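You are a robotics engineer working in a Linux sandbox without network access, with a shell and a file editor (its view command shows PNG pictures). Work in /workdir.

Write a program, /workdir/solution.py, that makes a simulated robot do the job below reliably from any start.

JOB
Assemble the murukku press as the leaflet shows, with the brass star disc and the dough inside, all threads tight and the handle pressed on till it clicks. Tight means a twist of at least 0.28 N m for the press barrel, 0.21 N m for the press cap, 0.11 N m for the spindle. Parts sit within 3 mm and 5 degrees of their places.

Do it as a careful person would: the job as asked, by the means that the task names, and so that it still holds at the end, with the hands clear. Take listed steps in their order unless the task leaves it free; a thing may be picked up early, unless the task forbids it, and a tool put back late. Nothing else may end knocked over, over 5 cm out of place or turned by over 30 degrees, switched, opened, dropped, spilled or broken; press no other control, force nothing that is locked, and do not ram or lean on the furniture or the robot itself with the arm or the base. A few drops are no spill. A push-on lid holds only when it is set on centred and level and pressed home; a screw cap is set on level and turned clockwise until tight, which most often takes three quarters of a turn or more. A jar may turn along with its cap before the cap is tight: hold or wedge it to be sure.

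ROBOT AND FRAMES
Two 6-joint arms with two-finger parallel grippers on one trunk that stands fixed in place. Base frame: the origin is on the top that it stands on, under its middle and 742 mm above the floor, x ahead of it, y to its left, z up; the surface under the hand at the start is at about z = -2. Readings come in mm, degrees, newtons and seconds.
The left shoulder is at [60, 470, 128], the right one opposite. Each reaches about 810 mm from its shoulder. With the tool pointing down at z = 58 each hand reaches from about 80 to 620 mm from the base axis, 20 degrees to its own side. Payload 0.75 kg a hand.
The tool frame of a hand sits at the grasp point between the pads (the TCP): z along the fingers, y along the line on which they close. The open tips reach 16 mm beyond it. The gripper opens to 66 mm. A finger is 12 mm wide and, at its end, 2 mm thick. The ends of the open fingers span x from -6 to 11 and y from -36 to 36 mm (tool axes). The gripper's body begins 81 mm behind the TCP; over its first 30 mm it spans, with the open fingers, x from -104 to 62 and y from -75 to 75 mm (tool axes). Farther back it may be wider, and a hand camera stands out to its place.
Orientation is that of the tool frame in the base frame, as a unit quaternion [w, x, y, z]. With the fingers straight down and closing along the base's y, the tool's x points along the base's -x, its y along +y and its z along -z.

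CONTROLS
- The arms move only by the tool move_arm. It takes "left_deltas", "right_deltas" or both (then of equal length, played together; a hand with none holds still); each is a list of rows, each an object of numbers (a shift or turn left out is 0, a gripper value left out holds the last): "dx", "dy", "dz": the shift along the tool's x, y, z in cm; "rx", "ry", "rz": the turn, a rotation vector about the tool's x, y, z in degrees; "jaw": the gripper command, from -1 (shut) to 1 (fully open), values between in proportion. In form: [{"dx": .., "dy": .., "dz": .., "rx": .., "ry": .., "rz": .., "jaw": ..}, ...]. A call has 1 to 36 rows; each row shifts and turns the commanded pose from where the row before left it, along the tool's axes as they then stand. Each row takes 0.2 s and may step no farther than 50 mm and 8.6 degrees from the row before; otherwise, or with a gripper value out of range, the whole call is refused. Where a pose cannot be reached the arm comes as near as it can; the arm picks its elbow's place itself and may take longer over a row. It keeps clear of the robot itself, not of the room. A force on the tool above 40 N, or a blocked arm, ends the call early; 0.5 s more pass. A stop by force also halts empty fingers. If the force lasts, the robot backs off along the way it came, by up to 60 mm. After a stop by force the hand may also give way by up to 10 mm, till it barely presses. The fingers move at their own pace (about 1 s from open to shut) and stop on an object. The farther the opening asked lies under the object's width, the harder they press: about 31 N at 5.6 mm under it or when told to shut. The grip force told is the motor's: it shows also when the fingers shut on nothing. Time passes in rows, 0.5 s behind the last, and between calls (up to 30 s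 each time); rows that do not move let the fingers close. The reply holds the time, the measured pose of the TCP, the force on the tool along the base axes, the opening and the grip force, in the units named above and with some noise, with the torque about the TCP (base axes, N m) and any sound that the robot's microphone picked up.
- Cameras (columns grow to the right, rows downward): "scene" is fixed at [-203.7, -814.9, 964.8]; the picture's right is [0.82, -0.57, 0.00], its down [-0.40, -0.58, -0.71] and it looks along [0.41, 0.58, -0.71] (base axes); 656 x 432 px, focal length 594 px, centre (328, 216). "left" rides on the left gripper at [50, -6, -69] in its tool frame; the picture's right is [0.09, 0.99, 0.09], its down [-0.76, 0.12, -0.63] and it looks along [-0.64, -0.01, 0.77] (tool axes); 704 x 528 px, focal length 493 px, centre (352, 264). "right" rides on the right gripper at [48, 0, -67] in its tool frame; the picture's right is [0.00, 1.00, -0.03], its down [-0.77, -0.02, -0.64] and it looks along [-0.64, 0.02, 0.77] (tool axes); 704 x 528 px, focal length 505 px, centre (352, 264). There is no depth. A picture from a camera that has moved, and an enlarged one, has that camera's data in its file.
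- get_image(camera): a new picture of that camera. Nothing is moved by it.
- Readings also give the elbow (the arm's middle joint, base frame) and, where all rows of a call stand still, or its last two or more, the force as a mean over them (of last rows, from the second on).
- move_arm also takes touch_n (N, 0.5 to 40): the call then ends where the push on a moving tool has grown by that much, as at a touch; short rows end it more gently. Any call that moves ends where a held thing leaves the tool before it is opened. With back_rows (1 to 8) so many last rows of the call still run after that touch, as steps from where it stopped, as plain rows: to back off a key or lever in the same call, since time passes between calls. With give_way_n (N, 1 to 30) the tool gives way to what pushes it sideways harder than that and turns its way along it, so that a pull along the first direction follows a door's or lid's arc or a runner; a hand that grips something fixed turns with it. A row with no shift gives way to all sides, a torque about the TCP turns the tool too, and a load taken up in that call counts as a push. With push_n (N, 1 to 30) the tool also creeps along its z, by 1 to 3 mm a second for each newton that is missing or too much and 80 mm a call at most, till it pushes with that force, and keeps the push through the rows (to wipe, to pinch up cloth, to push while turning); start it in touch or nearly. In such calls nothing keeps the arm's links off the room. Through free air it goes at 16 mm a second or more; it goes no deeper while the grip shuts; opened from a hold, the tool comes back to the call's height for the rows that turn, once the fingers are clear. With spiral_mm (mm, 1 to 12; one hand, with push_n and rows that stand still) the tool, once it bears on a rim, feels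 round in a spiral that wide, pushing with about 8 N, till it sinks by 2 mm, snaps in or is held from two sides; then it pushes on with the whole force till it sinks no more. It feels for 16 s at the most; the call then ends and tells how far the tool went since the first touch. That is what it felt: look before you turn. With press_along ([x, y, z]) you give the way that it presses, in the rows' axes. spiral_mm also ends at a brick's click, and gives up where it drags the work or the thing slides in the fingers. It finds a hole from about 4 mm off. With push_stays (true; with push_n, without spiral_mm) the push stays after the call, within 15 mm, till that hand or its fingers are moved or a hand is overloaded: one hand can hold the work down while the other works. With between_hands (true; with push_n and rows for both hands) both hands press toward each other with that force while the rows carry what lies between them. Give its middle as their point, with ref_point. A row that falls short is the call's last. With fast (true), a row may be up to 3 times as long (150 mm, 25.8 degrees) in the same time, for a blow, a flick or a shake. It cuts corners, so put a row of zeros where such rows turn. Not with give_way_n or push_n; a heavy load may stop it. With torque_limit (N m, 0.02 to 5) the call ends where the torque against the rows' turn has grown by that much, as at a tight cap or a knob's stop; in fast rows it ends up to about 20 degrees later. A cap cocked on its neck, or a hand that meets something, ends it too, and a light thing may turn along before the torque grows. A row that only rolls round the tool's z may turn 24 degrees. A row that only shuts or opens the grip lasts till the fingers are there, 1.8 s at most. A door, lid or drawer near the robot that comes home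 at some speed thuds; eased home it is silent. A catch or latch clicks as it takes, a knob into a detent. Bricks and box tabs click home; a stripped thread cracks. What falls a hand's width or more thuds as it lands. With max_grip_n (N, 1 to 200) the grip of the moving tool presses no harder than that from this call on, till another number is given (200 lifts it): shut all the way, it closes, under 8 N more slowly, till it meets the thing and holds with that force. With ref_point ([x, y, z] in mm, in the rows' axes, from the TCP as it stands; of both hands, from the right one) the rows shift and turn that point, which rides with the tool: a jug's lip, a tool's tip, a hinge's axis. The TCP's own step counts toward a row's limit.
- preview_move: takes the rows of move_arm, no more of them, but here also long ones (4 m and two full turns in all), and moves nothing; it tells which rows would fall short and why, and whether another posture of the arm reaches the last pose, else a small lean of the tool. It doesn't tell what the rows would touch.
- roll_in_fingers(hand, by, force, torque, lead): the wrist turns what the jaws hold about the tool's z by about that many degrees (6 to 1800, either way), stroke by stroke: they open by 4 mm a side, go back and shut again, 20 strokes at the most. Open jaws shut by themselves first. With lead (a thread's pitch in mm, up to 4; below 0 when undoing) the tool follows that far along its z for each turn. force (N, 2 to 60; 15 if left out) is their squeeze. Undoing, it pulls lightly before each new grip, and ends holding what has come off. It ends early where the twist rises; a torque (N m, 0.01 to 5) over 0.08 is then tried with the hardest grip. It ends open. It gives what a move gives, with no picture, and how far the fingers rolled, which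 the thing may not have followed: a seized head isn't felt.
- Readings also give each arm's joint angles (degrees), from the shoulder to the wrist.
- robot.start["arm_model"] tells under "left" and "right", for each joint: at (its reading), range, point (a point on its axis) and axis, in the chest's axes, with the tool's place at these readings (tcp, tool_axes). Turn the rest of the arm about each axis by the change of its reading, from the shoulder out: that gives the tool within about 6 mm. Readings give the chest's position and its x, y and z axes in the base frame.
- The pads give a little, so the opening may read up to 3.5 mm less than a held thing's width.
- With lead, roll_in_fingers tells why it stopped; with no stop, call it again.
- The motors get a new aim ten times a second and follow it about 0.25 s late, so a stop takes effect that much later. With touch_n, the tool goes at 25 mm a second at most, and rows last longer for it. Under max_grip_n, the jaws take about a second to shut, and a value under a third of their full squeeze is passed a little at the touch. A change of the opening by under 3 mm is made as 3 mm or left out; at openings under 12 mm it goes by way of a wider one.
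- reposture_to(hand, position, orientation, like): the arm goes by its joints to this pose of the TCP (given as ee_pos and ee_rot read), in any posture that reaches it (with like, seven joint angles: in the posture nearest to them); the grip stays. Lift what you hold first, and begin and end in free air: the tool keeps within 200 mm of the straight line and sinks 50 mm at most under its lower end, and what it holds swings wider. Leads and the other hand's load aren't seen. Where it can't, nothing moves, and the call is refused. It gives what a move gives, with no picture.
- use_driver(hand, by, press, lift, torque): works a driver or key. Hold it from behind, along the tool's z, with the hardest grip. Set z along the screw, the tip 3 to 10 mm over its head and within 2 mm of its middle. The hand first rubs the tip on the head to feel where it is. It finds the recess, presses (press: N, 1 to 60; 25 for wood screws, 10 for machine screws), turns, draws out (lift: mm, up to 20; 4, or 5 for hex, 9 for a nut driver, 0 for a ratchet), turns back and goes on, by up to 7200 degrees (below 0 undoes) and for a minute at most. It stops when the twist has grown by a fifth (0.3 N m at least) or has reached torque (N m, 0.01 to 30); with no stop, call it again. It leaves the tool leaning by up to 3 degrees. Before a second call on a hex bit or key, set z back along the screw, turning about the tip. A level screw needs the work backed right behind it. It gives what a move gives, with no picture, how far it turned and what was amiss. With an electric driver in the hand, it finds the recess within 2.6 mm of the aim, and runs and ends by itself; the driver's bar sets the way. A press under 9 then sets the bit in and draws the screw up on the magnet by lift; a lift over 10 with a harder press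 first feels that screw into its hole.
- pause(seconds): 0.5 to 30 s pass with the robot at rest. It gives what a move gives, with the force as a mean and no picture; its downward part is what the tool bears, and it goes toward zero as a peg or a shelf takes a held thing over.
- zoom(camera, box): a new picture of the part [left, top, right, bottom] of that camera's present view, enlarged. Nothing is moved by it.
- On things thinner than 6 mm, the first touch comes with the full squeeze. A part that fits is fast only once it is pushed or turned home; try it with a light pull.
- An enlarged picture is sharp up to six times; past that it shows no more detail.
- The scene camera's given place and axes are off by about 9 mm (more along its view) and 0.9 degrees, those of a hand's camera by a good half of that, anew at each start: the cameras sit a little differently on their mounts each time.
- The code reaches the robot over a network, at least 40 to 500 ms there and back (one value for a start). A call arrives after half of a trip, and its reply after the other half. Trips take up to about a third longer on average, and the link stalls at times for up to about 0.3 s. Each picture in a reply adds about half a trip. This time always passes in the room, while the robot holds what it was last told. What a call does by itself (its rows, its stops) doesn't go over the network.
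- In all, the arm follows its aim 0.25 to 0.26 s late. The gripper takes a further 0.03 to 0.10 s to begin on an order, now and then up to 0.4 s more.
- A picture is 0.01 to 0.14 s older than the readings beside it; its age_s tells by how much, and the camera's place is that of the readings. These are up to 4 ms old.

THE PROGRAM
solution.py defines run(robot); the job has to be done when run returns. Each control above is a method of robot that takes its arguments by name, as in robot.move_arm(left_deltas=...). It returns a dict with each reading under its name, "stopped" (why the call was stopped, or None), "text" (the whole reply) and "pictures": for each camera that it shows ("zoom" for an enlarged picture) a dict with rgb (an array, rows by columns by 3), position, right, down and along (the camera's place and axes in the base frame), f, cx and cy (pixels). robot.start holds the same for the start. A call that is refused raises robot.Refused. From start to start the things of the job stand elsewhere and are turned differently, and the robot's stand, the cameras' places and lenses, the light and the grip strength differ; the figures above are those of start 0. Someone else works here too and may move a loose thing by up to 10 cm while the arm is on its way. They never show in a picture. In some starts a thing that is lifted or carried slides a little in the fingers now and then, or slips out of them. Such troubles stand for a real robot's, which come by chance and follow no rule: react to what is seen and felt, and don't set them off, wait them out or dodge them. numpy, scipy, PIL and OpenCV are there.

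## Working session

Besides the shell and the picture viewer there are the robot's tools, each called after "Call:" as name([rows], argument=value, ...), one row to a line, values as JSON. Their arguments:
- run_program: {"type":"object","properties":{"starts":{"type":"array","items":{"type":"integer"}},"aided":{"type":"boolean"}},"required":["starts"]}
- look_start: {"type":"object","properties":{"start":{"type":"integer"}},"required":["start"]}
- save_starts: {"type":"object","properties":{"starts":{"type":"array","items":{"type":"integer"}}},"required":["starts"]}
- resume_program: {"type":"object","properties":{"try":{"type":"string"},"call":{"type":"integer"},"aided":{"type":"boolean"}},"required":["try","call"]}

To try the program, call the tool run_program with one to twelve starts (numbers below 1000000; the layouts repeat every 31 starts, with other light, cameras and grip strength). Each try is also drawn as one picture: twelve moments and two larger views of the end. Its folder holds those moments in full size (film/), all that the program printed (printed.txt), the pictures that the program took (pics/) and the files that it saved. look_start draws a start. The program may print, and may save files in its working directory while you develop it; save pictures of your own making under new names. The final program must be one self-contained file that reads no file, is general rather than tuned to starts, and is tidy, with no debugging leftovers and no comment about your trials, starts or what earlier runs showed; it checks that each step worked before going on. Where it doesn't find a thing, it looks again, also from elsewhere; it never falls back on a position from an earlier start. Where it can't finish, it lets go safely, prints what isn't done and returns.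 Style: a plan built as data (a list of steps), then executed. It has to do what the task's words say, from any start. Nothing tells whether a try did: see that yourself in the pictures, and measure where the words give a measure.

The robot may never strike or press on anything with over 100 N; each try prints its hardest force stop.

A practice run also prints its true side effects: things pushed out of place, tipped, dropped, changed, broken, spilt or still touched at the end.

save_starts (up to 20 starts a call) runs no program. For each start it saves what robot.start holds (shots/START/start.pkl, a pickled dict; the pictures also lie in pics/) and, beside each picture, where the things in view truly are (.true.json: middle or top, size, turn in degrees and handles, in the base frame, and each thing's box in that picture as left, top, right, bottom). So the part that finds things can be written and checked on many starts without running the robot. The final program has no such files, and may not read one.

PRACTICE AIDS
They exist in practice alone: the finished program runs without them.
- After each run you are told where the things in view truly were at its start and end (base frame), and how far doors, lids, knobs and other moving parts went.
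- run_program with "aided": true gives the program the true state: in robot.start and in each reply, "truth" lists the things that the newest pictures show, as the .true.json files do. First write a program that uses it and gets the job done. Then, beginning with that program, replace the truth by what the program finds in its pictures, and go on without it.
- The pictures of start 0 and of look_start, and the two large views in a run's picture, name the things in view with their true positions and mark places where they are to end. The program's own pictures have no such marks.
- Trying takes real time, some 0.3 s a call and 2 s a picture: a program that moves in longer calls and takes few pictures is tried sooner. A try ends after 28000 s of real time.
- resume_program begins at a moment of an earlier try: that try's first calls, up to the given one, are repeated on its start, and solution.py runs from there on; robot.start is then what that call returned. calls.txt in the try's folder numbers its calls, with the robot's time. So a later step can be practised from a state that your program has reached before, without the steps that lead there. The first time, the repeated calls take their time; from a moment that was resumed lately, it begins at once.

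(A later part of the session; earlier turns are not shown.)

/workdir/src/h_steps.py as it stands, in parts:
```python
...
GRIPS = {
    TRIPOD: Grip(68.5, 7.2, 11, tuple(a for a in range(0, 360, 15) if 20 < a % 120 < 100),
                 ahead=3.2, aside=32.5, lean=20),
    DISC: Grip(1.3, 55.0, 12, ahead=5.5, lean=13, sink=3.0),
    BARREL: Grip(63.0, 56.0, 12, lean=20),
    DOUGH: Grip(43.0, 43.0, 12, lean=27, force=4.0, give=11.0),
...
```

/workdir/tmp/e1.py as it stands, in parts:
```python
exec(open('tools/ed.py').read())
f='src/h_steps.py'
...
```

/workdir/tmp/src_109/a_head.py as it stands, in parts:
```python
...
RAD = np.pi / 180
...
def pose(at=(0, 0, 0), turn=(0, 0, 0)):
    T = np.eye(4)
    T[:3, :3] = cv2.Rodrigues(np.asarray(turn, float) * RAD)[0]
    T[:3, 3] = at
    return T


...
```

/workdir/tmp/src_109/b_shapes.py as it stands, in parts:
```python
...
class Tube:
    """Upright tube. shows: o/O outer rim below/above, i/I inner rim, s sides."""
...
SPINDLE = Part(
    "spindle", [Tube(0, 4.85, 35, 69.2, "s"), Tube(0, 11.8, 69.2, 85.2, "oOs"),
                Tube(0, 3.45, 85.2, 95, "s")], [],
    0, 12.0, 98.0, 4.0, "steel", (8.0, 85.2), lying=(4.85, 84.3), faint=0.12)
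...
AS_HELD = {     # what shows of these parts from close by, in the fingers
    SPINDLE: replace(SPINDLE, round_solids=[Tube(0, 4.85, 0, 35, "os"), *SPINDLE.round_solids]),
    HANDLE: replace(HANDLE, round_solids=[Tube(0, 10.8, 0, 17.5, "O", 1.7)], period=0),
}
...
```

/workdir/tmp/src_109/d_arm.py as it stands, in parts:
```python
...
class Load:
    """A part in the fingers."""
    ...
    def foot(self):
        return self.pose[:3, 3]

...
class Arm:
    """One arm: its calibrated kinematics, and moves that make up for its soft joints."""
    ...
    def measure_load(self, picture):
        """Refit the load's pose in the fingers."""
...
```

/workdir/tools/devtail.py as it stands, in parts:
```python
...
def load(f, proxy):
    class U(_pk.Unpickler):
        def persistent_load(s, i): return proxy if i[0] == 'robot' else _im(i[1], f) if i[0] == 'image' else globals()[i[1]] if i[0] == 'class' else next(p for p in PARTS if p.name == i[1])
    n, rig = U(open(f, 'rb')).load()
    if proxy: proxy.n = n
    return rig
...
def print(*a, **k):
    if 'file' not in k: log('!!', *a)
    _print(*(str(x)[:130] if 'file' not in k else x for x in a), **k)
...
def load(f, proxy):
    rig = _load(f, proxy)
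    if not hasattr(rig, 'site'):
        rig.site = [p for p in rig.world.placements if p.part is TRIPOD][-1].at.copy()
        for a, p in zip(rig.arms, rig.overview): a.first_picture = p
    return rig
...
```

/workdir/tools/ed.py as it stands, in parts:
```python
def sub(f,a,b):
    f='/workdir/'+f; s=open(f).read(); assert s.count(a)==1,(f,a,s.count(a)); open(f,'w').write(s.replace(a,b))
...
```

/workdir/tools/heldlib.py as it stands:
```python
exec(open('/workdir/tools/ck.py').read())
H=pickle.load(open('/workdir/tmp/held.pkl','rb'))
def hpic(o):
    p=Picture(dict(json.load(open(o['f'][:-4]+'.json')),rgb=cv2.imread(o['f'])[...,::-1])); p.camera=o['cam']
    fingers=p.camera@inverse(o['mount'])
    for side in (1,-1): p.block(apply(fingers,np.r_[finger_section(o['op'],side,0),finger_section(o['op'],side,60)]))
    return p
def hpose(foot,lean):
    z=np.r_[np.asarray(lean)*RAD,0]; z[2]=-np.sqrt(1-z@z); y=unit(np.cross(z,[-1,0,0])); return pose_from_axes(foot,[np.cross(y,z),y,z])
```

```bash
cd /workdir && cat src/h_steps.py src/i_plan.py
```

```text
# --------------------------------------------------------------------- steps

GRIPS = {
    TRIPOD: Grip(68.5, 7.2, 11, tuple(a for a in range(0, 360, 15) if 20 < a % 120 < 100),
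                 ahead=3.2, aside=32.5, lean=20),
    DISC: Grip(1.3, 55.0, 12, ahead=5.5, lean=13, sink=3.0),
    BARREL: Grip(63.0, 56.0, 12, lean=20),
    DOUGH: Grip(43.0, 43.0, 12, lean=27, force=4.0, give=11.0),
    PISTON: Grip(11.0, 17.8, 8),
    CAP: Grip(13.6, 27.9, 20, range(30, 360, 60), ahead=0.5),
    SPINDLE: Grip(71.0, 23.6, 20, ahead=0.5),
    HANDLE: Grip(3.0, 21.4, 20, range(0, 360, 180), ahead=3.2),
}
TURNING_GRIPS = {
    BARREL: replace(GRIPS[BARREL], ahead=0.5, lean=0.0),
    CAP: replace(GRIPS[CAP], level=16.0),
    SPINDLE: GRIPS[SPINDLE],
}
FEELING = np.array([(x, y, 0) for x, y in product(np.arange(-3.5, 3.6, 0.25), repeat=2)])  # where a mouth may be
SCREW_STEP = 28     # the turn between two readings of the twist


@dataclass(frozen=True)
class Joint:
    """How a part goes onto the press; heights are above the table, at scale 1."""
    part: Part
    base: Part              # the part on or in whose mouth it is set
    entry: float            # it has found the mouth once it has sunk this far,
    off_centre: float       # or if it rests this near the mouth's middle
    depth: float            # how far it is lowered before it is let go
    loose: float            # its height once it is let go
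    home: float             # its height in the finished press
    taper: float = 0.0      # by how much off_centre shrinks for each mm that the part rests too high
    play: float = 2.0       # how far it may seem to be from its heights
    lean: float = 5.0       # how far it may seem to lean
    falls: bool = False     # whether it falls freely to its place, so that it has to hang over the middle
    tries: int = 10         # how often the mouth is felt for before it is looked at anew
    turn: float = 0.0       # how far it is screwed in before it is let go
    pitch: float = 0.0
    tight: float = 0.0      # N m
    press: float = 5.0      # the force that keeps the tripod from turning along
    pull: float = 0.0       # the force that holds it back near its end, so that it does not run on into the dough


def find_parts(rig):
    """Find all parts, and calibrate the arms on them."""
    world = rig.world

    def missing():
        return [part for part in PARTS if part not in world.current]

    overview = []
    for arm in rig.arms:
        rig.employ(arm)
        for view in SURVEY:
            arm.move(rig.mirrored(arm, *view))
            overview.append(arm.look())
        arm.mount = fit_camera_mount(overview[-len(SURVEY):], arm.mount, arm.opening)
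        for picture in overview[-len(SURVEY):]:
            world.observe(arm.adopt(picture, picture.q), missing())
    for picture in overview:
        picture.camera = nudged(picture.arm.camera_at(picture.q)[0], picture.slack)
        world.observe(picture, missing())
    for arm in rig.arms:
        for part in missing():
            with suppress(Failure):
                rig.search(rig.employ(arm), part, rig.mirrored(arm, *SURVEY[0])[:3, 3])
    if missing():
        raise Failure("not to be seen: " + ", ".join(part.name for part in missing()))
    world.fixtures = world.current[SPINDLE].at + HOLDER
    rig.room = table_room(world, overview)


def stand_tripod(rig, joints):
    """Stand the tripod where the arms reach the joints with ease."""
    world = rig.world
    reaches = []
    for joint in joints:
        grip, seat = GRIPS[joint.part], pose((0, 0, world.table + world.scale * (joint.loose + joint.depth)))
        arm = rig.left if grip.lean else rig.right
        reaches.append((arm, arm.reach_with(grip.tool_poses(seat @ spun(-grip.headings[0]), world.scale)[0])))
    arm = rig.working if rig.working.load else rig.pick(TRIPOD, GRIPS[TRIPOD])
    site = best_site(world, rig.room, reaches)
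    site = min((site @ spun(a) for a in (0, 120, 240)), key=lambda T: arm.effort(T @ inverse(arm.load.pose)))
    rig.site = site[:3, 3]
    rig.put_down(arm, site)
    rig.inspect(TRIPOD, 0.0, rig.site)
    if flat_distance(world.current[TRIPOD].at, rig.site) > 8 or tilt_of(world.current[TRIPOD].pose) > 2:
        raise Failure("the tripod does not stand where it should")


def likeliest_shift(misses):
    """How far from where it was seen a mouth most likely is, given the shifts at which it was missed."""
    chance = np.exp(-np.linalg.norm(FEELING, axis=1))
    for miss in misses:
        chance *= 1 - 0.85 * np.exp(-np.linalg.norm((FEELING - miss)[:, :2], axis=1) ** 4)
    return FEELING[chance.argmax()]


def offer(rig, arm, joint):
    """Bring the load to the mouth of its base, and feel it in."""
    world, load = rig.world, arm.load
    rig.look_at_press(arm, joint.base)
    if not rig.press_stands_at(rig.site):
        raise Failure("the press has been moved")
    mouth, depth, landings = world.top_of(joint.base), world.scale * joint.depth, []

    def aimed(shift=0):
        return load.tool_for(mouth + shift, arm.outward(mouth) + joint.turn / 2)

    def offset():
        return apply(arm.tool, load.foot) - mouth

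    def mouth_seen():
        return world.track(arm.look(), joint.base, mouth)

    def entered(landing):
        proud = landing[2] - max(0, np.median(landings, axis=0)[2] - 0.8)
        return proud < -joint.entry or np.hypot(*landing[:2]) < joint.off_centre - joint.taper * proud

    rig.hover(arm, joint.base, aimed())
    for _ in range(joint.tries):
        shift = likeliest_shift([landing for landing in landings if not entered(landing)])
        for _ in range(3):
            arm.move(raised(aimed(shift), 8), 5)
            arm.settle(aimed(shift), load.foot, (0.6, 2.0, 0.8), above=6.0)
            believed, mouth = offset(), mouth_seen()
            if np.linalg.norm(offset() - believed) < 1:
                break
        if load.doubtful:
            raise Failure(f"the {joint.part.name} sits askew in the fingers")
        arm.dip(load.foot, offset()[2] + min(depth, joint.entry + 2), 2.0 if depth else 0.0)
        if joint.off_centre:
            mouth = mouth_seen()
        landings.append(offset())
        if joint.turn:
            arm.roll(joint.turn, 15)
            mouth = mouth_seen()
        if entered(offset()):
            if depth > 20:
                arm.move(raised(aimed(shift), 12 - depth), 3)
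            if joint.depth > joint.entry + 2:
                arm.move(raised(aimed(shift), -depth), 3, touching=True)
            if joint.falls:
                arm.settle(raised(aimed(), -depth), load.middle, (0.5, 3.0, 0.8))
            return
        arm.roll(-joint.turn, 15)
        with suppress(Stopped):
            arm.lift(4 - offset()[2])
        caught_in_mouth = offset()[2] < min(2, landings[-1][2] + 0.5)
        if caught_in_mouth:
            arm.relax()
            return
    load.doubtful |= joint.tries > 1
    raise Failure(f"the {joint.part.name} does not find its place on the {joint.base.name}")


def upside_down(world, joint):
    """A toppled barrel's ends look alike, but the wrong one sinks into the ring past the thread."""
    halfway = world.table + world.scale * (joint.loose + joint.home) / 2
    sunk = joint.part is BARREL and BARREL in world.mounted and 0 < halfway - world.current[BARREL].at[2] < 8
    return sunk and any(placement.part is BARREL and placement.toppled for placement in world.placements)


def sits_right(rig, joint, turns):
    """Whether the part is seen to sit on its base, with the camera turned by these angles."""
    world, mouth = rig.world, rig.world.top_of(joint.base)
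    try:
        proud = rig.inspect(joint.part, joint.loose, mouth, turns)
    except Missing:
        world.expect_dropped(joint.part, mouth)
        return False
    lowest = (joint.home - joint.loose) / 2 if joint.pitch else -joint.play
    return tilt_of(world.current[joint.part].pose) < joint.lean and lowest < proud < joint.play + 1


def set_on(rig, joint):
    """Take a part from where it lies, set it on the press and let go."""
    world, part, grip = rig.world, joint.part, GRIPS[joint.part]
    at_press = part in world.current and flat_distance(world.current[part].at, world.current[joint.base].at) < 35
    if at_press and sits_right(rig, joint, (50, 0)):
        return
    rig.slide_press(rig.site)
    if upside_down(world, joint):
        rig.turn_over(part, grip)
    if (load := rig.working.load) and (load.doubtful or load.grip is not grip):
        rig.put_aside(rig.working)
    if not rig.working.load:
        arm = rig.arm_for(part, grip)
        seen_by = [sighting.picture.arm for sighting in world.current[joint.base].sightings]
        if arm not in seen_by and part not in world.mounted:
            rig.look_at_press(arm, joint.base)
        rig.pick(part, grip)
    offer(rig, rig.working, joint)
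    rig.release(rig.working, grip)
    if not sits_right(rig, joint, (0, 50) if joint.pitch else (0,)):
        raise Failure(f"the {part.name} does not sit right")


def make_sure_of(rig, part):
    """Look at the part that tops the press, unless it has been seen since it was last handled."""
    world = rig.world
    try:
        if not world.current[part].sightings:
            rig.inspect(part, world.mounted[part], world.current[part].at, (0, 50))
    except Missing as trouble:
        raise Undone(f"the {part.name} has come off") from trouble


def stroke(arm, joint, friction):
    """Turn clockwise step by step, while the wrist can and the hand follows the thread; yields each twist."""
    step, gripped, expected = SCREW_STEP, arm.opening, arm.tool[:3, 3]
    while arm.rolled + step < ROLL_RANGE:
        arm.roll(step, 15)
        twist, expected = arm.twist() - friction, expected - joint.pitch * step / 360 * UP
        yield twist
        if arm.opening < gripped - 1.2 or np.linalg.norm(arm.tool[:3, 3] - expected) > 3.5:
            return
        step = SCREW_STEP / 4 if twist > 0.7 * joint.tight else SCREW_STEP


def turn_to_stop(arm, joint, friction, signs, pull):
    """Make a stroke, up to the second sign that the part is tight; returns how many there have been in all.

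    A sign is a twist well over tight. With pull, the hand holds the part back until it bears, and only then presses.
    """
    twists, lead, enough = stroke(arm, joint, friction), arm.drive * arm.lag, 1.3 * joint.tight
    if pull:
        arm.shift_aim(arm.pressing(-pull) - lead)
        lead = arm.pressing(-pull)
        for twist in twists:
            if twist > joint.tight:
                break
            arm.shift_aim(arm.sinking(joint.pitch * SCREW_STEP / 360))
        else:
            return signs
    arm.shift_aim(arm.pressing(joint.press) - lead)
    for twist in twists:
        if twist > enough:
            signs += 2 if twist > enough + 0.1 or arm.twist(0.6) - friction > enough else 1
        if signs > 1:
            break
    return signs


def screw_home(rig, joint):
    """Screw a part on, stroke by stroke, until it is tight."""
    world, part, grip, arm = rig.world, joint.part, TURNING_GRIPS[joint.part], rig.employ(rig.right)
    make_sure_of(rig, part)
    rig.slide_press(rig.site)
    seen, home, pitch = world.current[part], world.table + world.scale * joint.home, world.scale * joint.pitch
    axis, yaw, turns_left = apply(seen.pose, world.scale * grip.level * UP), seen.yaw, (seen.at[2] - home) / pitch

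    def placed():
        return pose((*axis[:2], home + pitch * max(0, turns_left)), (0, 0, yaw))

    def wound_back():
        """The grasp that leaves the wrist the longest stroke, and the wrist's turn in it."""
        grasps = grip.tool_poses(placed(), world.scale)
        turns = [(T, arm.handedness * q[5]) for T in grasps if (q := arm.joints_for(T)) is not None]
        if not turns:
            raise Failure("the press is out of reach")
        return min(turns, key=lambda option: (option[1] + ROLL_RANGE - 6) % 360)

    arm.set_opening(grip.opening(world.scale))
    rig.reach_round(arm, part, wound_back()[0], (0.8, 1.2, 0.8))
    arm.roll(-3, 3)
    arm.roll(3, 3)
    friction, signs = np.mean([arm.twist(0.5) for _ in range(4)]), 0
    world.expect_press(axis)
    for _ in range(int(1.5 * max(0, turns_left)) + 3):
        rig.close_on(arm, part, grip)
        start, first, nearly_home = arm.rolled, arm.tool[:3, 3], -0.4 < turns_left < 1.6 and not signs
        signs = turn_to_stop(arm, joint, friction, signs, joint.pull * nearly_home)
        axis, yaw = (first + arm.tool[:3, 3]) / 2, heading_of(arm.tool) - grip.headings[0]
        turns_left -= (arm.rolled - start) / 360
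        world.mounted[part] = (placed()[2, 3] - world.table) / world.scale
        arm.relax()
        rig.release(arm, grip)
        if signs > 1:
            break
        axis = world.between_fingers(arm.look(), part, placed())
        grasp, turn = wound_back()
        arm.roll(turn - arm.rolled, 20)
        arm.settle(grasp, within=(1.2, 1.5, 1.0))
    proud = rig.inspect(part, joint.home, axis)
    if not signs and turns_left < -1.8:
        raise Undone(f"the {part.name} has missed its thread")
    if signs < 2 or proud > joint.play:
        raise Failure(f"the {part.name} is not screwed home")


def press_home(rig, joint):
    """Press on the middle of a part with the shut fingers, harder and harder until it clicks."""
    world, part, arm = rig.world, joint.part, rig.employ(rig.right)
    make_sure_of(rig, part)
    top = world.top_of(part)
    T = arm.eased(pointing_down(top, arm.outward(top)) @ pose(-FINGERTIP))
    arm.set_opening(0)
    for forces in ((8, 12, 16, 20), (10, 28), (10, 38)):
        if arm.clicked:
            break
        rig.hover(arm, part, T)
        arm.move(raised(T, 5), 5)
        arm.settle(T, within=(0.8, 1.5, 0.8), above=3.0)
        arm.dip(FINGERTIP, arm.tool[2, 3] - T[2, 3] + 1, 3.0)
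        with suppress(Stopped):
            for force in forces:
                upright = arm.joints_for(at_height(T, arm.tool[2, 3]), arm.q)
                arm.command([upright - arm.sag + arm.pressing(force) - arm.lag * ELBOW] * 3)
                if arm.clicked:
                    break
        arm.relax()
    rig.travel(arm, T)
    arm.set_opening(FULL_OPENING)
    proud = rig.inspect(part, joint.home, top)
    if not arm.clicked or proud > joint.play:
        raise Failure(f"the {part.name} has not clicked home")


def clear_hands(rig):
    rig.employ(None)


# ---------------------------------------------------------------------- plan

DISC_JOINT = Joint(DISC, TRIPOD, entry=2, off_centre=2.0, depth=0, loose=65.25, home=65.25, play=3.5)
BARREL_JOINT = Joint(BARREL, TRIPOD, entry=0.3, off_centre=1.9, depth=2, loose=75.5, home=68.3, taper=1.8, play=2.5,
                     lean=1.8, pitch=2.0, tight=0.28)
DOUGH_JOINT = Joint(DOUGH, BARREL, entry=6, off_centre=0, depth=35, loose=68.1, home=68.1, play=14.0, lean=20.0,
                    falls=True)
PISTON_JOINT = Joint(PISTON, BARREL, entry=4, off_centre=0, depth=24, loose=128.0, home=128.0, play=4.0)
CAP_JOINT = Joint(CAP, BARREL, entry=2, off_centre=1.5, depth=0.5, loose=153.0, home=147.5, lean=2.0, tries=1,
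                  pitch=2.0, tight=0.21)
SPINDLE_JOINT = Joint(SPINDLE, CAP, entry=2.5, off_centre=0, depth=3.5, loose=170.5, home=150.3, play=3.0,
                      turn=310, pitch=5.0, tight=0.11, press=7.5, pull=7.0)
HANDLE_JOINT = Joint(HANDLE, SPINDLE, entry=3, off_centre=0, depth=9, loose=236.5, home=235.3, play=4.0, lean=8.0)

PLAN = [
    ("find the parts", find_parts),
    ("stand the tripod within reach", stand_tripod, (BARREL_JOINT, HANDLE_JOINT)),
    ("lay the star disc into the ring", set_on, DISC_JOINT),
    ("set the barrel into the ring", set_on, BARREL_JOINT),
    ("screw the barrel tight", screw_home, BARREL_JOINT),
    ("put the dough into the barrel", set_on, DOUGH_JOINT),
    ("lay the piston on the dough", set_on, PISTON_JOINT),
    ("set the cap on the barrel", set_on, CAP_JOINT),
    ("screw the cap tight", screw_home, CAP_JOINT),
    ("set the spindle into the cap", set_on, SPINDLE_JOINT),
    ("screw the spindle tight", screw_home, SPINDLE_JOINT),
    ("set the handle on the spindle", set_on, HANDLE_JOINT),
    ("press the handle on till it clicks", press_home, HANDLE_JOINT),
    ("take the hands clear", clear_hands),
]
ATTEMPTS = 8


def carry_out(robot, rig, number):
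    """Try a step until its own check passes; returns whether it did."""
    name, action, *arguments = PLAN[number]
    for _ in range(ATTEMPTS):
        try:
            action(rig, *arguments)
            return True
        except (Failure, robot.Refused) as trouble:
            print(f"{name}: {trouble}")
            with suppress(Failure, robot.Refused):
                rig.recover()
            if isinstance(trouble, Undone) and not carry_out(robot, rig, number - 1):
                break
    return False


def give_up(robot, rig):
    """Put back what is held, and take the hands clear."""
    arm = rig.working
    with suppress(Failure, robot.Refused):
        if arm.load:
            rig.put_aside(arm)
    with suppress(Failure, robot.Refused):
        arm.set_opening(FULL_OPENING)
        clear_hands(rig)


def run(robot):
    rig = Rig(robot)
    for number in range(len(PLAN)):
        if not carry_out(robot, rig, number):
            give_up(robot, rig)
            print("Not done: " + "; ".join(name for name, *_ in PLAN[number:]))
            return
    print("The press is assembled.")
```

```bash
cd /workdir && python - <<'E'
exec(open('tools/ed.py').read())
sub('src/b_shapes.py','''    SPINDLE: replace(SPINDLE, round_solids=[Tube(0, 4.85, 0, 35, "os"), *SPINDLE.round_solids]),
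''','''    SPINDLE: replace(SPINDLE, round_solids=[Tube(0, 4.85, 0, 35, "os"), *SPINDLE.round_solids[:2],
                                            Tube(0, 3.9, 85.2, 95.4, "s"), Tube(0, 2.6, 95.4, 97.4, "O")]),
''')
E
cat tools/lib.py; python - <<'E'
exec(open('/workdir/tools/heldlib.py').read())
print(len(H)); print(H[0])
import collections
print(collections.Counter(o['run'] for o in H))
E
```

```text
import os
os.environ['OMP_NUM_THREADS']='1';os.environ['OPENBLAS_NUM_THREADS']='1'
import sys,glob,pickle,time,json
sys.path.insert(0,'/workdir/tools')
from montage import montage
for _f in sorted(glob.glob('/workdir/src/[a-j]_*.py')): exec(compile(open(_f).read(),_f,'exec'))
exec(open('/workdir/tools/common.py').read())
334
{'run': '109_start170', 'n': 425, 'f': '/workdir/runs/109_start170/pics/468_right.png', 'cam': array([[ -0.11,  -0.8 ,  -0.58,  47.04],
       [  0.99,  -0.09,  -0.06,   0.06],
       [  0.  ,  -0.59,   0.81, -59.67],
       [  0.  ,   0.  ,   0.  ,   1.  ]]), 'mount': array([[ -0.11,  -0.8 ,  -0.59,  46.87],
       [  0.99,  -0.09,  -0.07,   0.31],
       [  0.  ,  -0.59,   0.81, -59.61],
       [  0.  ,   0.  ,   0.  ,   1.  ]]), 's': np.float64(0.9431086744119059), 'op': 21.6, 'foot': array([ 0.75, -0.04, 82.14]), 'lean': array([0.35, 0.19]), 'mv': array([ 0.27,  0.34, -0.51])}
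Counter({'109_start1023': 15, '062_start87': 9, '073_start130': 7, '061_start83': 7, '109_start170': 6, '109_start1083': 6, '109_start1066': 6, '102_start172': 6, '102_start169': 6, '102_start168': 6, '102_start163': 6, '074_start136': 6, '074_start131': 6, '073_start135': 6, '073_start128': 6, '068_start112': 6, '068_start110': 6, '068_start109': 6, '068_start108': 6, '062_start95': 6, '062_start93': 6, '062_start91': 6, '062_start90': 6, '062_start84': 6, '061_start82': 6, '061_start74': 6, '057_start67': 6, '057_start65': 6, '057_start64': 6, '057_start60': 6, '057_start57': 6, '109_start1115': 5, '109_start1110': 5, '109_start1000': 5, '102_start162': 5, '073_start133': 5, '073_start132': 5, '061_start79': 5, '061_start75': 5, '057_start68': 5, '057_start63': 5, '109_start1109': 4, '109_start1058': 4, '109_start1057': 4, '102_start171': 4, '102_start167': 4, '102_start166': 4, '102_start165': 4, '102_start164': 4, '102_start161': 4, '068_start114': 4, '068_start113': 4, '062_start94': 4, '062_start92': 4, '062_start89': 4, '062_start88': 4, '062_start86': 4, '062_start85': 4, '057_start70': 4, '057_start69': 4, '057_start66': 4, '057_start53': 4})
```

```bash
cd /workdir && cat > tools/heldseq.py <<'E'
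exec(open('/workdir/tools/heldlib.py').read())
from multiprocessing import Pool
import collections
np.set_printoptions(precision=1,suppress=True,linewidth=200)
RUNS=collections.defaultdict(list)
for o in H: RUNS[o['run']].append(o)
def one(run):
    out=[]
    os_=RUNS[run]; s=os_[0]['s']
    arm=Arm.__new__(Arm); arm.errors=np.zeros(17)
    arm.load=Load(SPINDLE,GRIPS[SPINDLE],s,hpose((0.5,0,16+71*s),(0,0)))
    for o in os_:
        arm.mount=o['cam']; arm.opening=o['op']
        p=hpic(o); t=time.time()
        arm.measure_load(p)
        out.append((o['n'],arm.load.foot.copy(),arm.load.pose[:2,2]/RAD,arm.load.doubtful,o['foot'],o['lean'],time.time()-t))
    return run,out
if __name__=='__main__':
    R=Pool(2).map(one,list(RUNS))
    pickle.dump(R,open('/workdir/tmp/heldseq.pkl','wb'))
    J=[];
    for run,out in R:
        F=np.array([o[1] for o in out]); med=np.median(F,0); dev=np.abs(F-med).max()
        J.append(dev)
        if dev>float(sys.argv[1]) or any(o[3] for o in out):
            print(run)
            for o in out: print('   ',o[0],o[1],o[2],'DOUBT' if o[3] else '', ' was',o[4],o[5],'%.1fs'%o[6])
    print('dev',np.percentile(J,[50,75,90,100]),'time',np.mean([o[6] for _,out in R for o in out]))
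E
time python tools/heldseq.py 2.0
```

```text
109_start1023
    577 [ 0.6 -0.  82. ] [0.1 0.1]   was [ 0.6 -0.1 82. ] [-0.1  0. ] 0.0s
    579 [ 0.6 -0.  81.9] [0.1 0.1]   was [ 0.8  0.  81. ] [ 0.2 -0.1] 0.0s
    582 [ 0.6 -0.  81.9] [0.1 0.1]   was [-21.9  -8.7  70.2] [21.3  7.3] 0.0s
    589 [ 0.5 -0.1 82. ] [0.  0.1]   was [-22.   -8.7  70.3] [21.3  7.3] 0.0s
    592 [ 3.1  0.1 82.8] [-1.8 -0. ]   was [-21.7  -8.7  70.2] [21.6  7.2] 0.0s
    601 [ 1.6  0.  85.9] [-0.   0.1]   was [-29.   -8.8  71.4] [26.7  7.2] 0.0s
    604 [ 1.4  0.  86.2] [-0.   0.1]   was [-28.6  -8.7  70.8] [26.7  7.2] 0.0s
    607 [ 1.4  0.  86.3] [-0.1  0.1]   was [-28.8 -16.3  69.1] [26.9 12.9] 0.0s
    695 [ 1.4  0.  86.3] [-0.1  0.1] DOUBT  was [-51.2   0.3 -25.9] [46.7 -0.4] 3.4s
    712 [ 1.4  0.  86.3] [-0.1  0.1] DOUBT  was [55.8  0.3 55.7] [-46.1  -0.1] 3.4s
    735 [ 1.4  0.  86.3] [-0.1  0.1] DOUBT  was [53.1 -0.1 55.7] [-43.8  -0.2] 3.5s
    753 [ 0.4 -0.2 79.8] [0.3 0.2]   was [ 0.4 -0.3 79.9] [0.2 0.5] 0.1s
    755 [ 0.3 -0.1 79.6] [0.4 0.2]   was [ 0.4 -0.3 79.7] [0.3 0.5] 0.0s
    760 [ 0.3 -0.1 79.7] [0.4 0.2]   was [ 0.4 -0.2 79.8] [0.3 0.3] 0.0s
    763 [ 1.   0.3 79.6] [-0.1 -0.2]   was [ 0.9  0.2 80.2] [-0.1  0.1] 0.0s
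102_start172
    430 [-1.6  0.4 90.1] [ 1.1 -0.3]   was [-1.5  0.3 90.2] [0.9 0. ] 0.0s
    432 [-1.6  0.4 90. ] [ 1.1 -0.3]   was [-1.6  0.4 90.1] [ 0.9 -0.3] 0.0s
    436 [-1.5  0.4 90. ] [ 1.1 -0.3]   was [-1.5  0.4 90.1] [ 1.  -0.3] 0.0s
    441 [-1.6  0.4 90. ] [ 1.  -0.2]   was [-0.7  0.5 86.5] [ 1.5 -0.1] 0.0s
    445 [-1.6  0.4 90. ] [ 1.1 -0.2]   was [ 1.   0.8 89.4] [-0.4 -0.6] 0.0s
    448 [ 0.5 -0.2 89.7] [-0.3  0.2]   was [ 0.6 -0.1 90. ] [-0.5 -0. ] 0.0s
102_start169
    500 [-1.   0.2 86.3] [ 0.6 -0.1]   was [-1.   0.2 86.4] [ 0.5 -0.1] 0.0s
    502 [-1.   0.2 86.1] [ 0.7 -0.1]   was [-1.   0.2 86.2] [ 0.6 -0.2] 0.0s
    508 [-1.   0.2 86.1] [ 0.7 -0.1]   was [-1.   0.2 86.2] [ 0.6 -0.2] 0.0s
    514 [-1.   0.2 86.1] [ 0.7 -0.1]   was [ 1.5  0.2 84.8] [-0.6 -0.2] 0.0s
    516 [-1.   0.2 86.2] [ 0.7 -0.1]   was [ 4.1  0.3 85.2] [-2.4 -0.2] 0.0s
    519 [ 1.9  1.8 80.2] [-1.6 -1.5]   was [ 3.5  2.1 81. ] [-2.9 -1.4] 0.1s
102_start163
    460 [-1.   0.  83.2] [ 0.4 -0. ]   was [-1.4  0.1 84. ] [ 0.2 -0.4] 0.0s
    462 [-1.1  0.  83.2] [ 0.5 -0. ]   was [-0.8  0.1 82.5] [ 0.6 -0.2] 0.0s
    470 [-1.1  0.  83.2] [ 0.5 -0. ]   was [-1.   0.  83.2] [0.4 0. ] 0.0s
    473 [-1.  -0.  83.2] [0.5 0. ]   was [ 1.8 -0.2 82.6] [-1.3  0.3] 0.0s
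    477 [-1.1  0.  83.2] [ 0.5 -0. ]   was [-1.1 -0.1 83.3] [0.4 0.1] 0.0s
    480 [ 1.4  1.6 82.5] [-1.3 -1.4]   was [ 1.4  1.6 82.9] [-1.4 -1.2] 0.0s
074_start136
    679 [ 0.5  0.  92.4] [0. 0.] DOUBT  was [ 61.2   0.1 -33.6] [-46.6   0. ] 3.5s
    711 [ 0.5  0.  92.4] [0. 0.] DOUBT  was [65.2  1.6 59.3] [-45.5  -0.7] 3.5s
    729 [-1.1  1.2 91.5] [ 0.4 -0.8]   was [-1.   1.2 91.3] [ 0.4 -0.6] 0.0s
    731 [-1.   1.3 91.4] [ 0.4 -0.8]   was [-0.8  1.3 91.1] [ 0.3 -0.7] 0.0s
    737 [-1.   1.3 91.4] [ 0.4 -0.8]   was [-0.8  1.2 91. ] [ 0.4 -0.7] 0.0s
    740 [-0.9  1.3 91.4] [ 0.4 -0.8]   was [-0.8  1.3 91.2] [ 0.4 -0.6] 0.0s
074_start131
    606 [ 0.5  0.  89. ] [0. 0.] DOUBT  was [-66.3  -0.1  42.5] [52.  0.] 3.4s
    623 [ 0.2 -1.  90.5] [0.2 0.8]   was [ 1.5 -1.  86.2] [0.8 1. ] 0.0s
    625 [ 0.3 -1.2 90.4] [0.2 0.9]   was [ 1.3 -1.  87.3] [0.6 0.9] 0.0s
    628 [ 0.4 -0.4 91.8] [0.3 0.4]   was [ 0.5 -0.4 91.6] [0.3 0.4] 0.0s
    630 [ 0.4 -0.4 91.9] [0.3 0.3]   was [ 0.6 -0.4 91.5] [0.3 0.4] 0.0s
    633 [ 2.4  0.4 91.6] [-1.2 -0.3]   was [ 2.5  0.3 91.3] [-1.2  0.1] 0.0s
073_start135
    638 [ 0.5  0.  92.5] [0. 0.] DOUBT  was [58.3 -1.4 64.8] [-41.3   0.8] 3.5s
    659 [ 0.5  0.  92.5] [0. 0.] DOUBT  was [-69.4   0.7  43.7] [51.8 -0.5] 3.5s
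    688 [-0.2  1.8 92.4] [ 0.5 -1.3]   was [-0.1  1.8 92.1] [ 0.4 -1. ] 0.0s
    690 [-0.1  1.9 92.3] [ 0.5 -1.3]   was [-0.   1.8 92.2] [ 0.4 -1.1] 0.0s
    697 [-0.1  1.8 92.3] [ 0.5 -1.3]   was [ 0.   1.7 92.1] [ 0.4 -0.9] 0.0s
    700 [ 1.1  1.9 91.5] [-0.3 -1.4]   was [ 1.1  1.8 91.7] [-0.4 -1.1] 0.0s
073_start133
    534 [ 0.5  0.  84. ] [0. 0.] DOUBT  was [50.  -1.1 61.4] [-41.1   0.9] 3.5s
    551 [ 0.6 -1.6 82.9] [0.  1.3]   was [ 0.7 -1.6 82.7] [-0.   1.2] 3.5s
    553 [ 0.6 -1.6 83. ] [0.  1.3]   was [ 0.6 -1.6 82.8] [-0.1  1.2] 0.0s
    556 [ 0.6 -1.6 83. ] [-0.   1.3]   was [ 0.6 -1.6 82.9] [-0.1  1.2] 0.0s
    559 [ 2.6  0.4 83. ] [-1.7 -0.4]   was [ 2.8  0.4 82.9] [-1.8 -0.1] 3.6s
073_start132
    514 [ 0.5  0.  84.6] [0. 0.] DOUBT  was [-63.6  -0.2  40.6] [52.   0.2] 3.5s
    531 [ 0.5  0.7 85.3] [ 0.5 -0.4]   was [ 0.5  0.7 85.4] [ 0.5 -0.1] 0.0s
    533 [ 0.4  0.7 85.6] [ 0.5 -0.5]   was [ 0.5  0.7 85.6] [ 0.4 -0.2] 0.0s
    540 [ 0.4  0.7 85.7] [ 0.4 -0.4]   was [ 0.4  0.6 85.9] [ 0.3 -0.2] 0.0s
    543 [ 2.3  0.5 85.7] [-1.1 -0.3]   was [ 2.3  0.5 86. ] [-1.1 -0.5] 0.0s
073_start130
    630 [ 0.5  0.  89. ] [0. 0.] DOUBT  was [58.3 -0.3 61. ] [-43.8   0.2] 3.6s
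    648 [ 0.  -0.2 91.2] [0.3 0.2]   was [ 0.2 -0.1 90.5] [ 0.3 -0.1] 0.0s
    650 [-0.1 -0.1 92.7] [0.4 0.1]   was [ 0.1 -0.1 92.4] [0.3 0. ] 0.0s
    657 [-0.1 -0.1 92.8] [0.3 0.1]   was [ 3.5 -0.1 92.2] [-1.8  0.3] 0.0s
    662 [-0.1 -0.1 92.8] [0.3 0.1]   was [ 1.  -0.  87.3] [1.2 0.3] 0.0s
    665 [ 0.9 -0.4 93. ] [-0.4  0.3]   was [ 2.3 -0.2 87.1] [0.3 0.4] 0.0s
    668 [ 0.8 -0.7 92.4] [-0.3  0.6]   was [ 2.4 -0.5 86.1] [0.5 0.6] 0.0s
073_start128
    686 [ 0.5  0.  91.7] [0. 0.] DOUBT  was [-62.8   2.6 -23.6] [49.5 -1.6] 3.5s
    704 [ 0.5  0.  91.7] [0. 0.] DOUBT  was [61.  -0.  63.3] [-44.3  -0.1] 3.4s
    721 [ 0.5  0.1 92.7] [0.4 0. ]   was [ 0.5  0.2 92.8] [ 0.3 -0.2] 0.0s
    723 [ 0.5  0.  92.6] [0.4 0.1]   was [ 0.5  0.1 92.8] [ 0.3 -0.1] 0.0s
    727 [ 0.6 -0.1 92.6] [0.4 0.2]   was [ 0.6 -0.1 92.6] [ 0.3 -0. ] 0.0s
    730 [ 2.6  1.1 92.1] [-1.1 -0.7]   was [ 2.7  1.  91.9] [-1.1 -0.5] 0.0s
068_start114
    630 [ 1.2 -0.3 94.4] [-0.3  0.3]   was [ 1.9 -0.2 91.8] [-0.1  0.2] 0.0s
    632 [ 1.6 -0.1 96.4] [-0.6  0.2]   was [ 1.3 -0.  97.2] [-0.8 -0. ] 0.0s
    636 [ 1.6 -0.1 96.5] [-0.7  0.2]   was [ 1.6 -0.1 96.6] [-0.8  0.1] 0.0s
    639 [ 2.1  1.  96.7] [-0.9 -0.6]   was [ 1.9  0.8 97.1] [-1.  -0.3] 0.0s
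068_start113
    444 [-1.  -0.4 92. ] [1.  0.3]   was [-0.9 -0.4 91.7] [0.9 0.1] 0.0s
    446 [-1.  -0.4 92.1] [1.  0.2]   was [-0.9 -0.2 91.9] [ 0.9 -0.1] 0.0s
    449 [-1.  -0.4 92.2] [0.9 0.2]   was [-0.9 -0.3 91.9] [ 0.9 -0.1] 0.0s
    452 [ 1.3  0.7 92. ] [-0.6 -0.5]   was [ 1.2  0.7 92.1] [-0.6 -0.4] 0.0s
062_start92
    427 [-1.2  0.3 92.3] [ 1.6 -0.3]   was [-1.1  0.3 92.3] [ 1.5 -0.1] 0.0s
    429 [-1.2  0.3 92.5] [ 1.5 -0.3]   was [-1.3  0.3 92.6] [ 1.4 -0.2] 0.0s
    437 [-1.3  0.3 92.5] [ 1.5 -0.2]   was [-1.3  0.2 92.6] [ 1.4 -0.2] 0.0s
    440 [ 1.2  0.6 92. ] [-0.2 -0.5]   was [ 1.   0.6 92.7] [-0.3 -0.4] 0.0s
062_start90
    456 [ 0.1  0.  92.2] [ 0.8 -0. ]   was [ 0.1  0.1 92.5] [ 0.6 -0.2] 0.0s
    458 [ 0.1  0.  92.3] [0.8 0. ]   was [ 0.2  0.1 92.4] [ 0.6 -0.2] 0.0s
    461 [ 0.1  0.  92.3] [0.8 0. ]   was [ 0.2  0.1 92.3] [ 0.6 -0.3] 0.0s
    472 [ 1.5 -0.4 92.7] [-0.3  0.3]   was [ 1.7 -0.3 92.3] [-0.3 -0. ] 0.0s
    475 [ 1.6 -0.5 92.8] [-0.3  0.3]   was [ 1.7 -0.3 92.4] [-0.4  0. ] 0.0s
    478 [ 2.9  0.7 91.8] [-1.2 -0.6]   was [ 2.9  0.7 92.3] [-1.4 -0.6] 0.0s
062_start88
    452 [ 0.8 -0.2 82.5] [0.1 0.3]   was [ 0.9 -0.3 82.6] [-0.1  0.5] 0.0s
    454 [ 0.9 -0.1 85.7] [0.1 0.1]   was [ 1.  -0.1 85.4] [0.1 0.2] 0.0s
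    458 [ 0.8 -0.1 86. ] [-0.1  0.1]   was [ 0.9 -0.1 85.8] [-0.1  0.2] 0.0s
    461 [ 1.3  0.4 85.3] [-0.5 -0.3]   was [ 1.2  0.4 85.6] [-0.5 -0.1] 0.0s
062_start87
    428 [ 0.6 -0.6 84.5] [0.3 0.5]   was [ 0.8 -0.5 84. ] [0.4 0.2] 0.0s
    430 [ 0.5 -0.6 84.6] [0.3 0.5]   was [ 0.6 -0.6 84.4] [0.3 0.3] 0.0s
    433 [ 0.5 -0.6 84.7] [0.2 0.5]   was [ 0.6 -0.6 84.6] [0.1 0.4] 0.0s
    438 [ 0.5 -0.6 84.7] [0.2 0.4]   was [ 3.5 -0.5 84.7] [-2.   0.6] 0.0s
    449 [ 0.5 -0.5 84.7] [0.2 0.4]   was [-1.1 -0.6 84.5] [1.4 0.4] 0.0s
    452 [ 3.4  1.9 84. ] [-1.5 -1.4]   was [ 3.5  1.8 79.7] [-0.2 -1.1] 3.5s
    463 [ 4.8  0.1 83.2] [-3. -0.]   was [ 5.   0.2 82.1] [-2.7 -0.3] 0.0s
    472 [ 4.8 -0.1 83.2] [-3.   0.1]   was [ 5.   0.  82.7] [-3. -0.] 0.0s
    475 [ 3.   2.1 84.9] [-1.5 -1.6]   was [ 3.2  2.  84.5] [-1.5 -1.3] 3.6s
062_start84
    411 [-0.3 -0.  92.5] [ 0.6 -0.1]   was [-0.2 -0.1 92.3] [ 0.6 -0. ] 0.0s
    413 [-0.3 -0.  92.6] [ 0.7 -0.1]   was [-0.3 -0.  92.6] [ 0.6 -0.1] 0.0s
    417 [-0.3 -0.  92.6] [ 0.7 -0. ]   was [ 2.  -0.2 92.3] [-0.9 -0.2] 0.0s
    425 [-0.3 -0.  92.6] [ 0.7 -0. ]   was [ 4.4 -0.4 92.5] [-2.6 -0. ] 0.0s
    428 [-0.4 -0.  92.6] [ 0.7 -0.1]   was [-0.4 -0.  93.1] [ 0.5 -0. ] 0.0s
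    431 [ 5.   2.6 89.7] [-3.5 -2. ]   was [-0.4 -0.  93.1] [ 0.5 -0. ] 3.7s
061_start83
    607 [ 0.5  0.  92.3] [0. 0.] DOUBT  was [60.8  0.1 62.6] [-43.7  -0.2] 3.5s
    625 [ 0.8  0.  93.6] [0.4 0.1]   was [ 0.9 -0.1 93.5] [0.3 0.3] 0.0s
    627 [ 0.8  0.1 93.6] [0.3 0.1]   was [ 0.9  0.  93.5] [0.2 0.2] 0.0s
    634 [ 0.8  0.1 93.6] [0.3 0.1]   was [ 4.7  0.2 93.1] [-2.   0.3] 0.0s
    640 [ 0.7  0.  93.6] [0.3 0.1]   was [ 1.8  0.2 88.2] [1.3 0.2] 0.0s
    643 [ 0.8  0.1 93.6] [0.3 0.1]   was [ 3.7  0.4 93.2] [-1.5 -0.1] 0.0s
    646 [ 0.9 -0.1 93. ] [0.5 0.2]   was [ 0.7  0.  93.3] [0.5 0.1] 3.4s
061_start82
    469 [ 0.5  0.  92.3] [0. 0.] DOUBT  was [62.2 -0.9 60.6] [-45.2   0.5] 3.4s
    489 [ 0.5  0.  92.3] [0. 0.] DOUBT  was [-68.6  -1.3  47. ] [50.9  0.9] 3.2s
    508 [-0.3 -0.7 92.3] [0.7 0.4]   was [-0.3 -0.5 92. ] [0.7 0.2] 0.0s
    510 [-0.4 -0.7 92.5] [0.7 0.5]   was [-0.3 -0.6 92.3] [0.6 0.3] 0.0s
    514 [-0.4 -0.7 92.6] [0.6 0.5]   was [-0.3 -0.6 92.3] [0.5 0.3] 0.0s
    517 [ 1.7  0.4 92.6] [-0.7 -0.3]   was [ 1.6  0.4 92.9] [-0.8 -0.2] 0.0s
061_start79
    485 [ 0.5  0.  90.3] [0. 0.] DOUBT  was [-67.8  -0.6  44.1] [52.   0.4] 3.6s
    504 [-1.2 -1.3 89.3] [0.3 0.9]   was [-1.1 -1.2 89.3] [0.2 0.8] 0.0s
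    506 [-1.2 -1.2 89. ] [0.5 0.9]   was [-1.2 -1.3 89.1] [0.3 0.9] 0.0s
    516 [-1.2 -1.2 89. ] [0.4 0.8]   was [-1.1 -1.2 89. ] [0.3 0.9] 0.0s
    519 [ 1.3 -0.1 88.7] [-1.6 -0. ]   was [ 2.8  0.1 88.2] [-2.4 -0. ] 0.0s
061_start75
    533 [ 0.5  0.  86.5] [0. 0.] DOUBT  was [55.8  0.6 59.6] [-44.1  -0.4] 3.5s
    550 [ 0.1  0.3 86.8] [ 0.3 -0.2]   was [ 0.2  0.2 86.8] [0.3 0. ] 0.0s
    552 [ 0.1  0.2 86.8] [ 0.3 -0.2]   was [ 0.1  0.2 86.9] [ 0.2 -0.1] 0.0s
    557 [ 0.2  0.2 86.7] [ 0.3 -0.2]   was [ 0.2  0.2 86.9] [ 0.2 -0.1] 0.0s
    560 [ 1.5  0.4 86.2] [-0.8 -0.4]   was [ 1.6  0.4 86.1] [-0.9 -0.2] 0.0s
061_start74
    481 [ 0.5  0.  92.2] [0. 0.] DOUBT  was [62.   0.1 60.7] [-44.4  -0.3] 3.4s
    498 [ 1.  -0.3 92.6] [0.2 0.2]   was [ 1.1 -0.3 92.4] [0.2 0.2] 0.0s
    500 [ 1.  -0.4 92.6] [0.2 0.3]   was [ 1.1 -0.4 92.5] [0.1 0.3] 0.0s
    508 [ 1.  -0.4 92.6] [0.3 0.3]   was [ 1.1 -0.4 92.5] [0.1 0.3] 0.0s
    513 [ 1.  -0.4 92.6] [0.2 0.3]   was [ 1.1 -0.4 92.5] [0.2 0.3] 0.0s
    516 [ 1.2  0.7 92.3] [ 0.1 -0.6]   was [ 1.3  0.7 92.3] [ 0.1 -0.3] 0.0s
057_start64
    400 [-0.5 -0.3 86.5] [1.2 0.2]   was [-0.5 -0.3 86.4] [1.1 0.3] 0.0s
    402 [-0.6 -0.3 86.6] [1.2 0.2]   was [-24.4  -0.3  74.3] [22.8  0.5] 0.0s
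    405 [-0.6 -0.3 86.5] [1.2 0.2]   was [-0.5 -0.3 86. ] [1.2 0.3] 0.0s
    408 [-0.5 -0.2 86.6] [1.2 0.2]   was [ 2.7 -0.4 86. ] [-0.9  0.5] 0.0s
    411 [-0.7 -0.2 86.7] [1.2 0.2]   was [-0.6 -0.2 86.5] [1.1 0.2] 0.0s
    414 [ 2.3  0.5 87.4] [-1.  -0.4]   was [ 2.   0.5 87.9] [-0.9 -0.2] 0.0s
057_start53
    451 [ 4.9 -0.4 89.3] [-1.9  0.3]   was [ 4.8 -0.3 89.4] [-1.9 -0. ] 0.0s
    453 [ 5.  -0.5 89.3] [-2.   0.3]   was [ 5.1 -0.3 89.1] [-2.   0.1] 0.0s
    456 [ 5.  -0.5 89.3] [-2.   0.3]   was [ 5.1 -0.4 89. ] [-2.   0.1] 0.0s
    459 [ 5.8  2.  88. ] [-2.6 -1.6]   was [ 5.9  2.1 87.2] [-2.4 -1.3] 3.6s
dev [1.6 2.  2.8 5.9] time 0.32967621980313055
real	1m0.051s
user	1m53.089s
sys	0m0.408s
```

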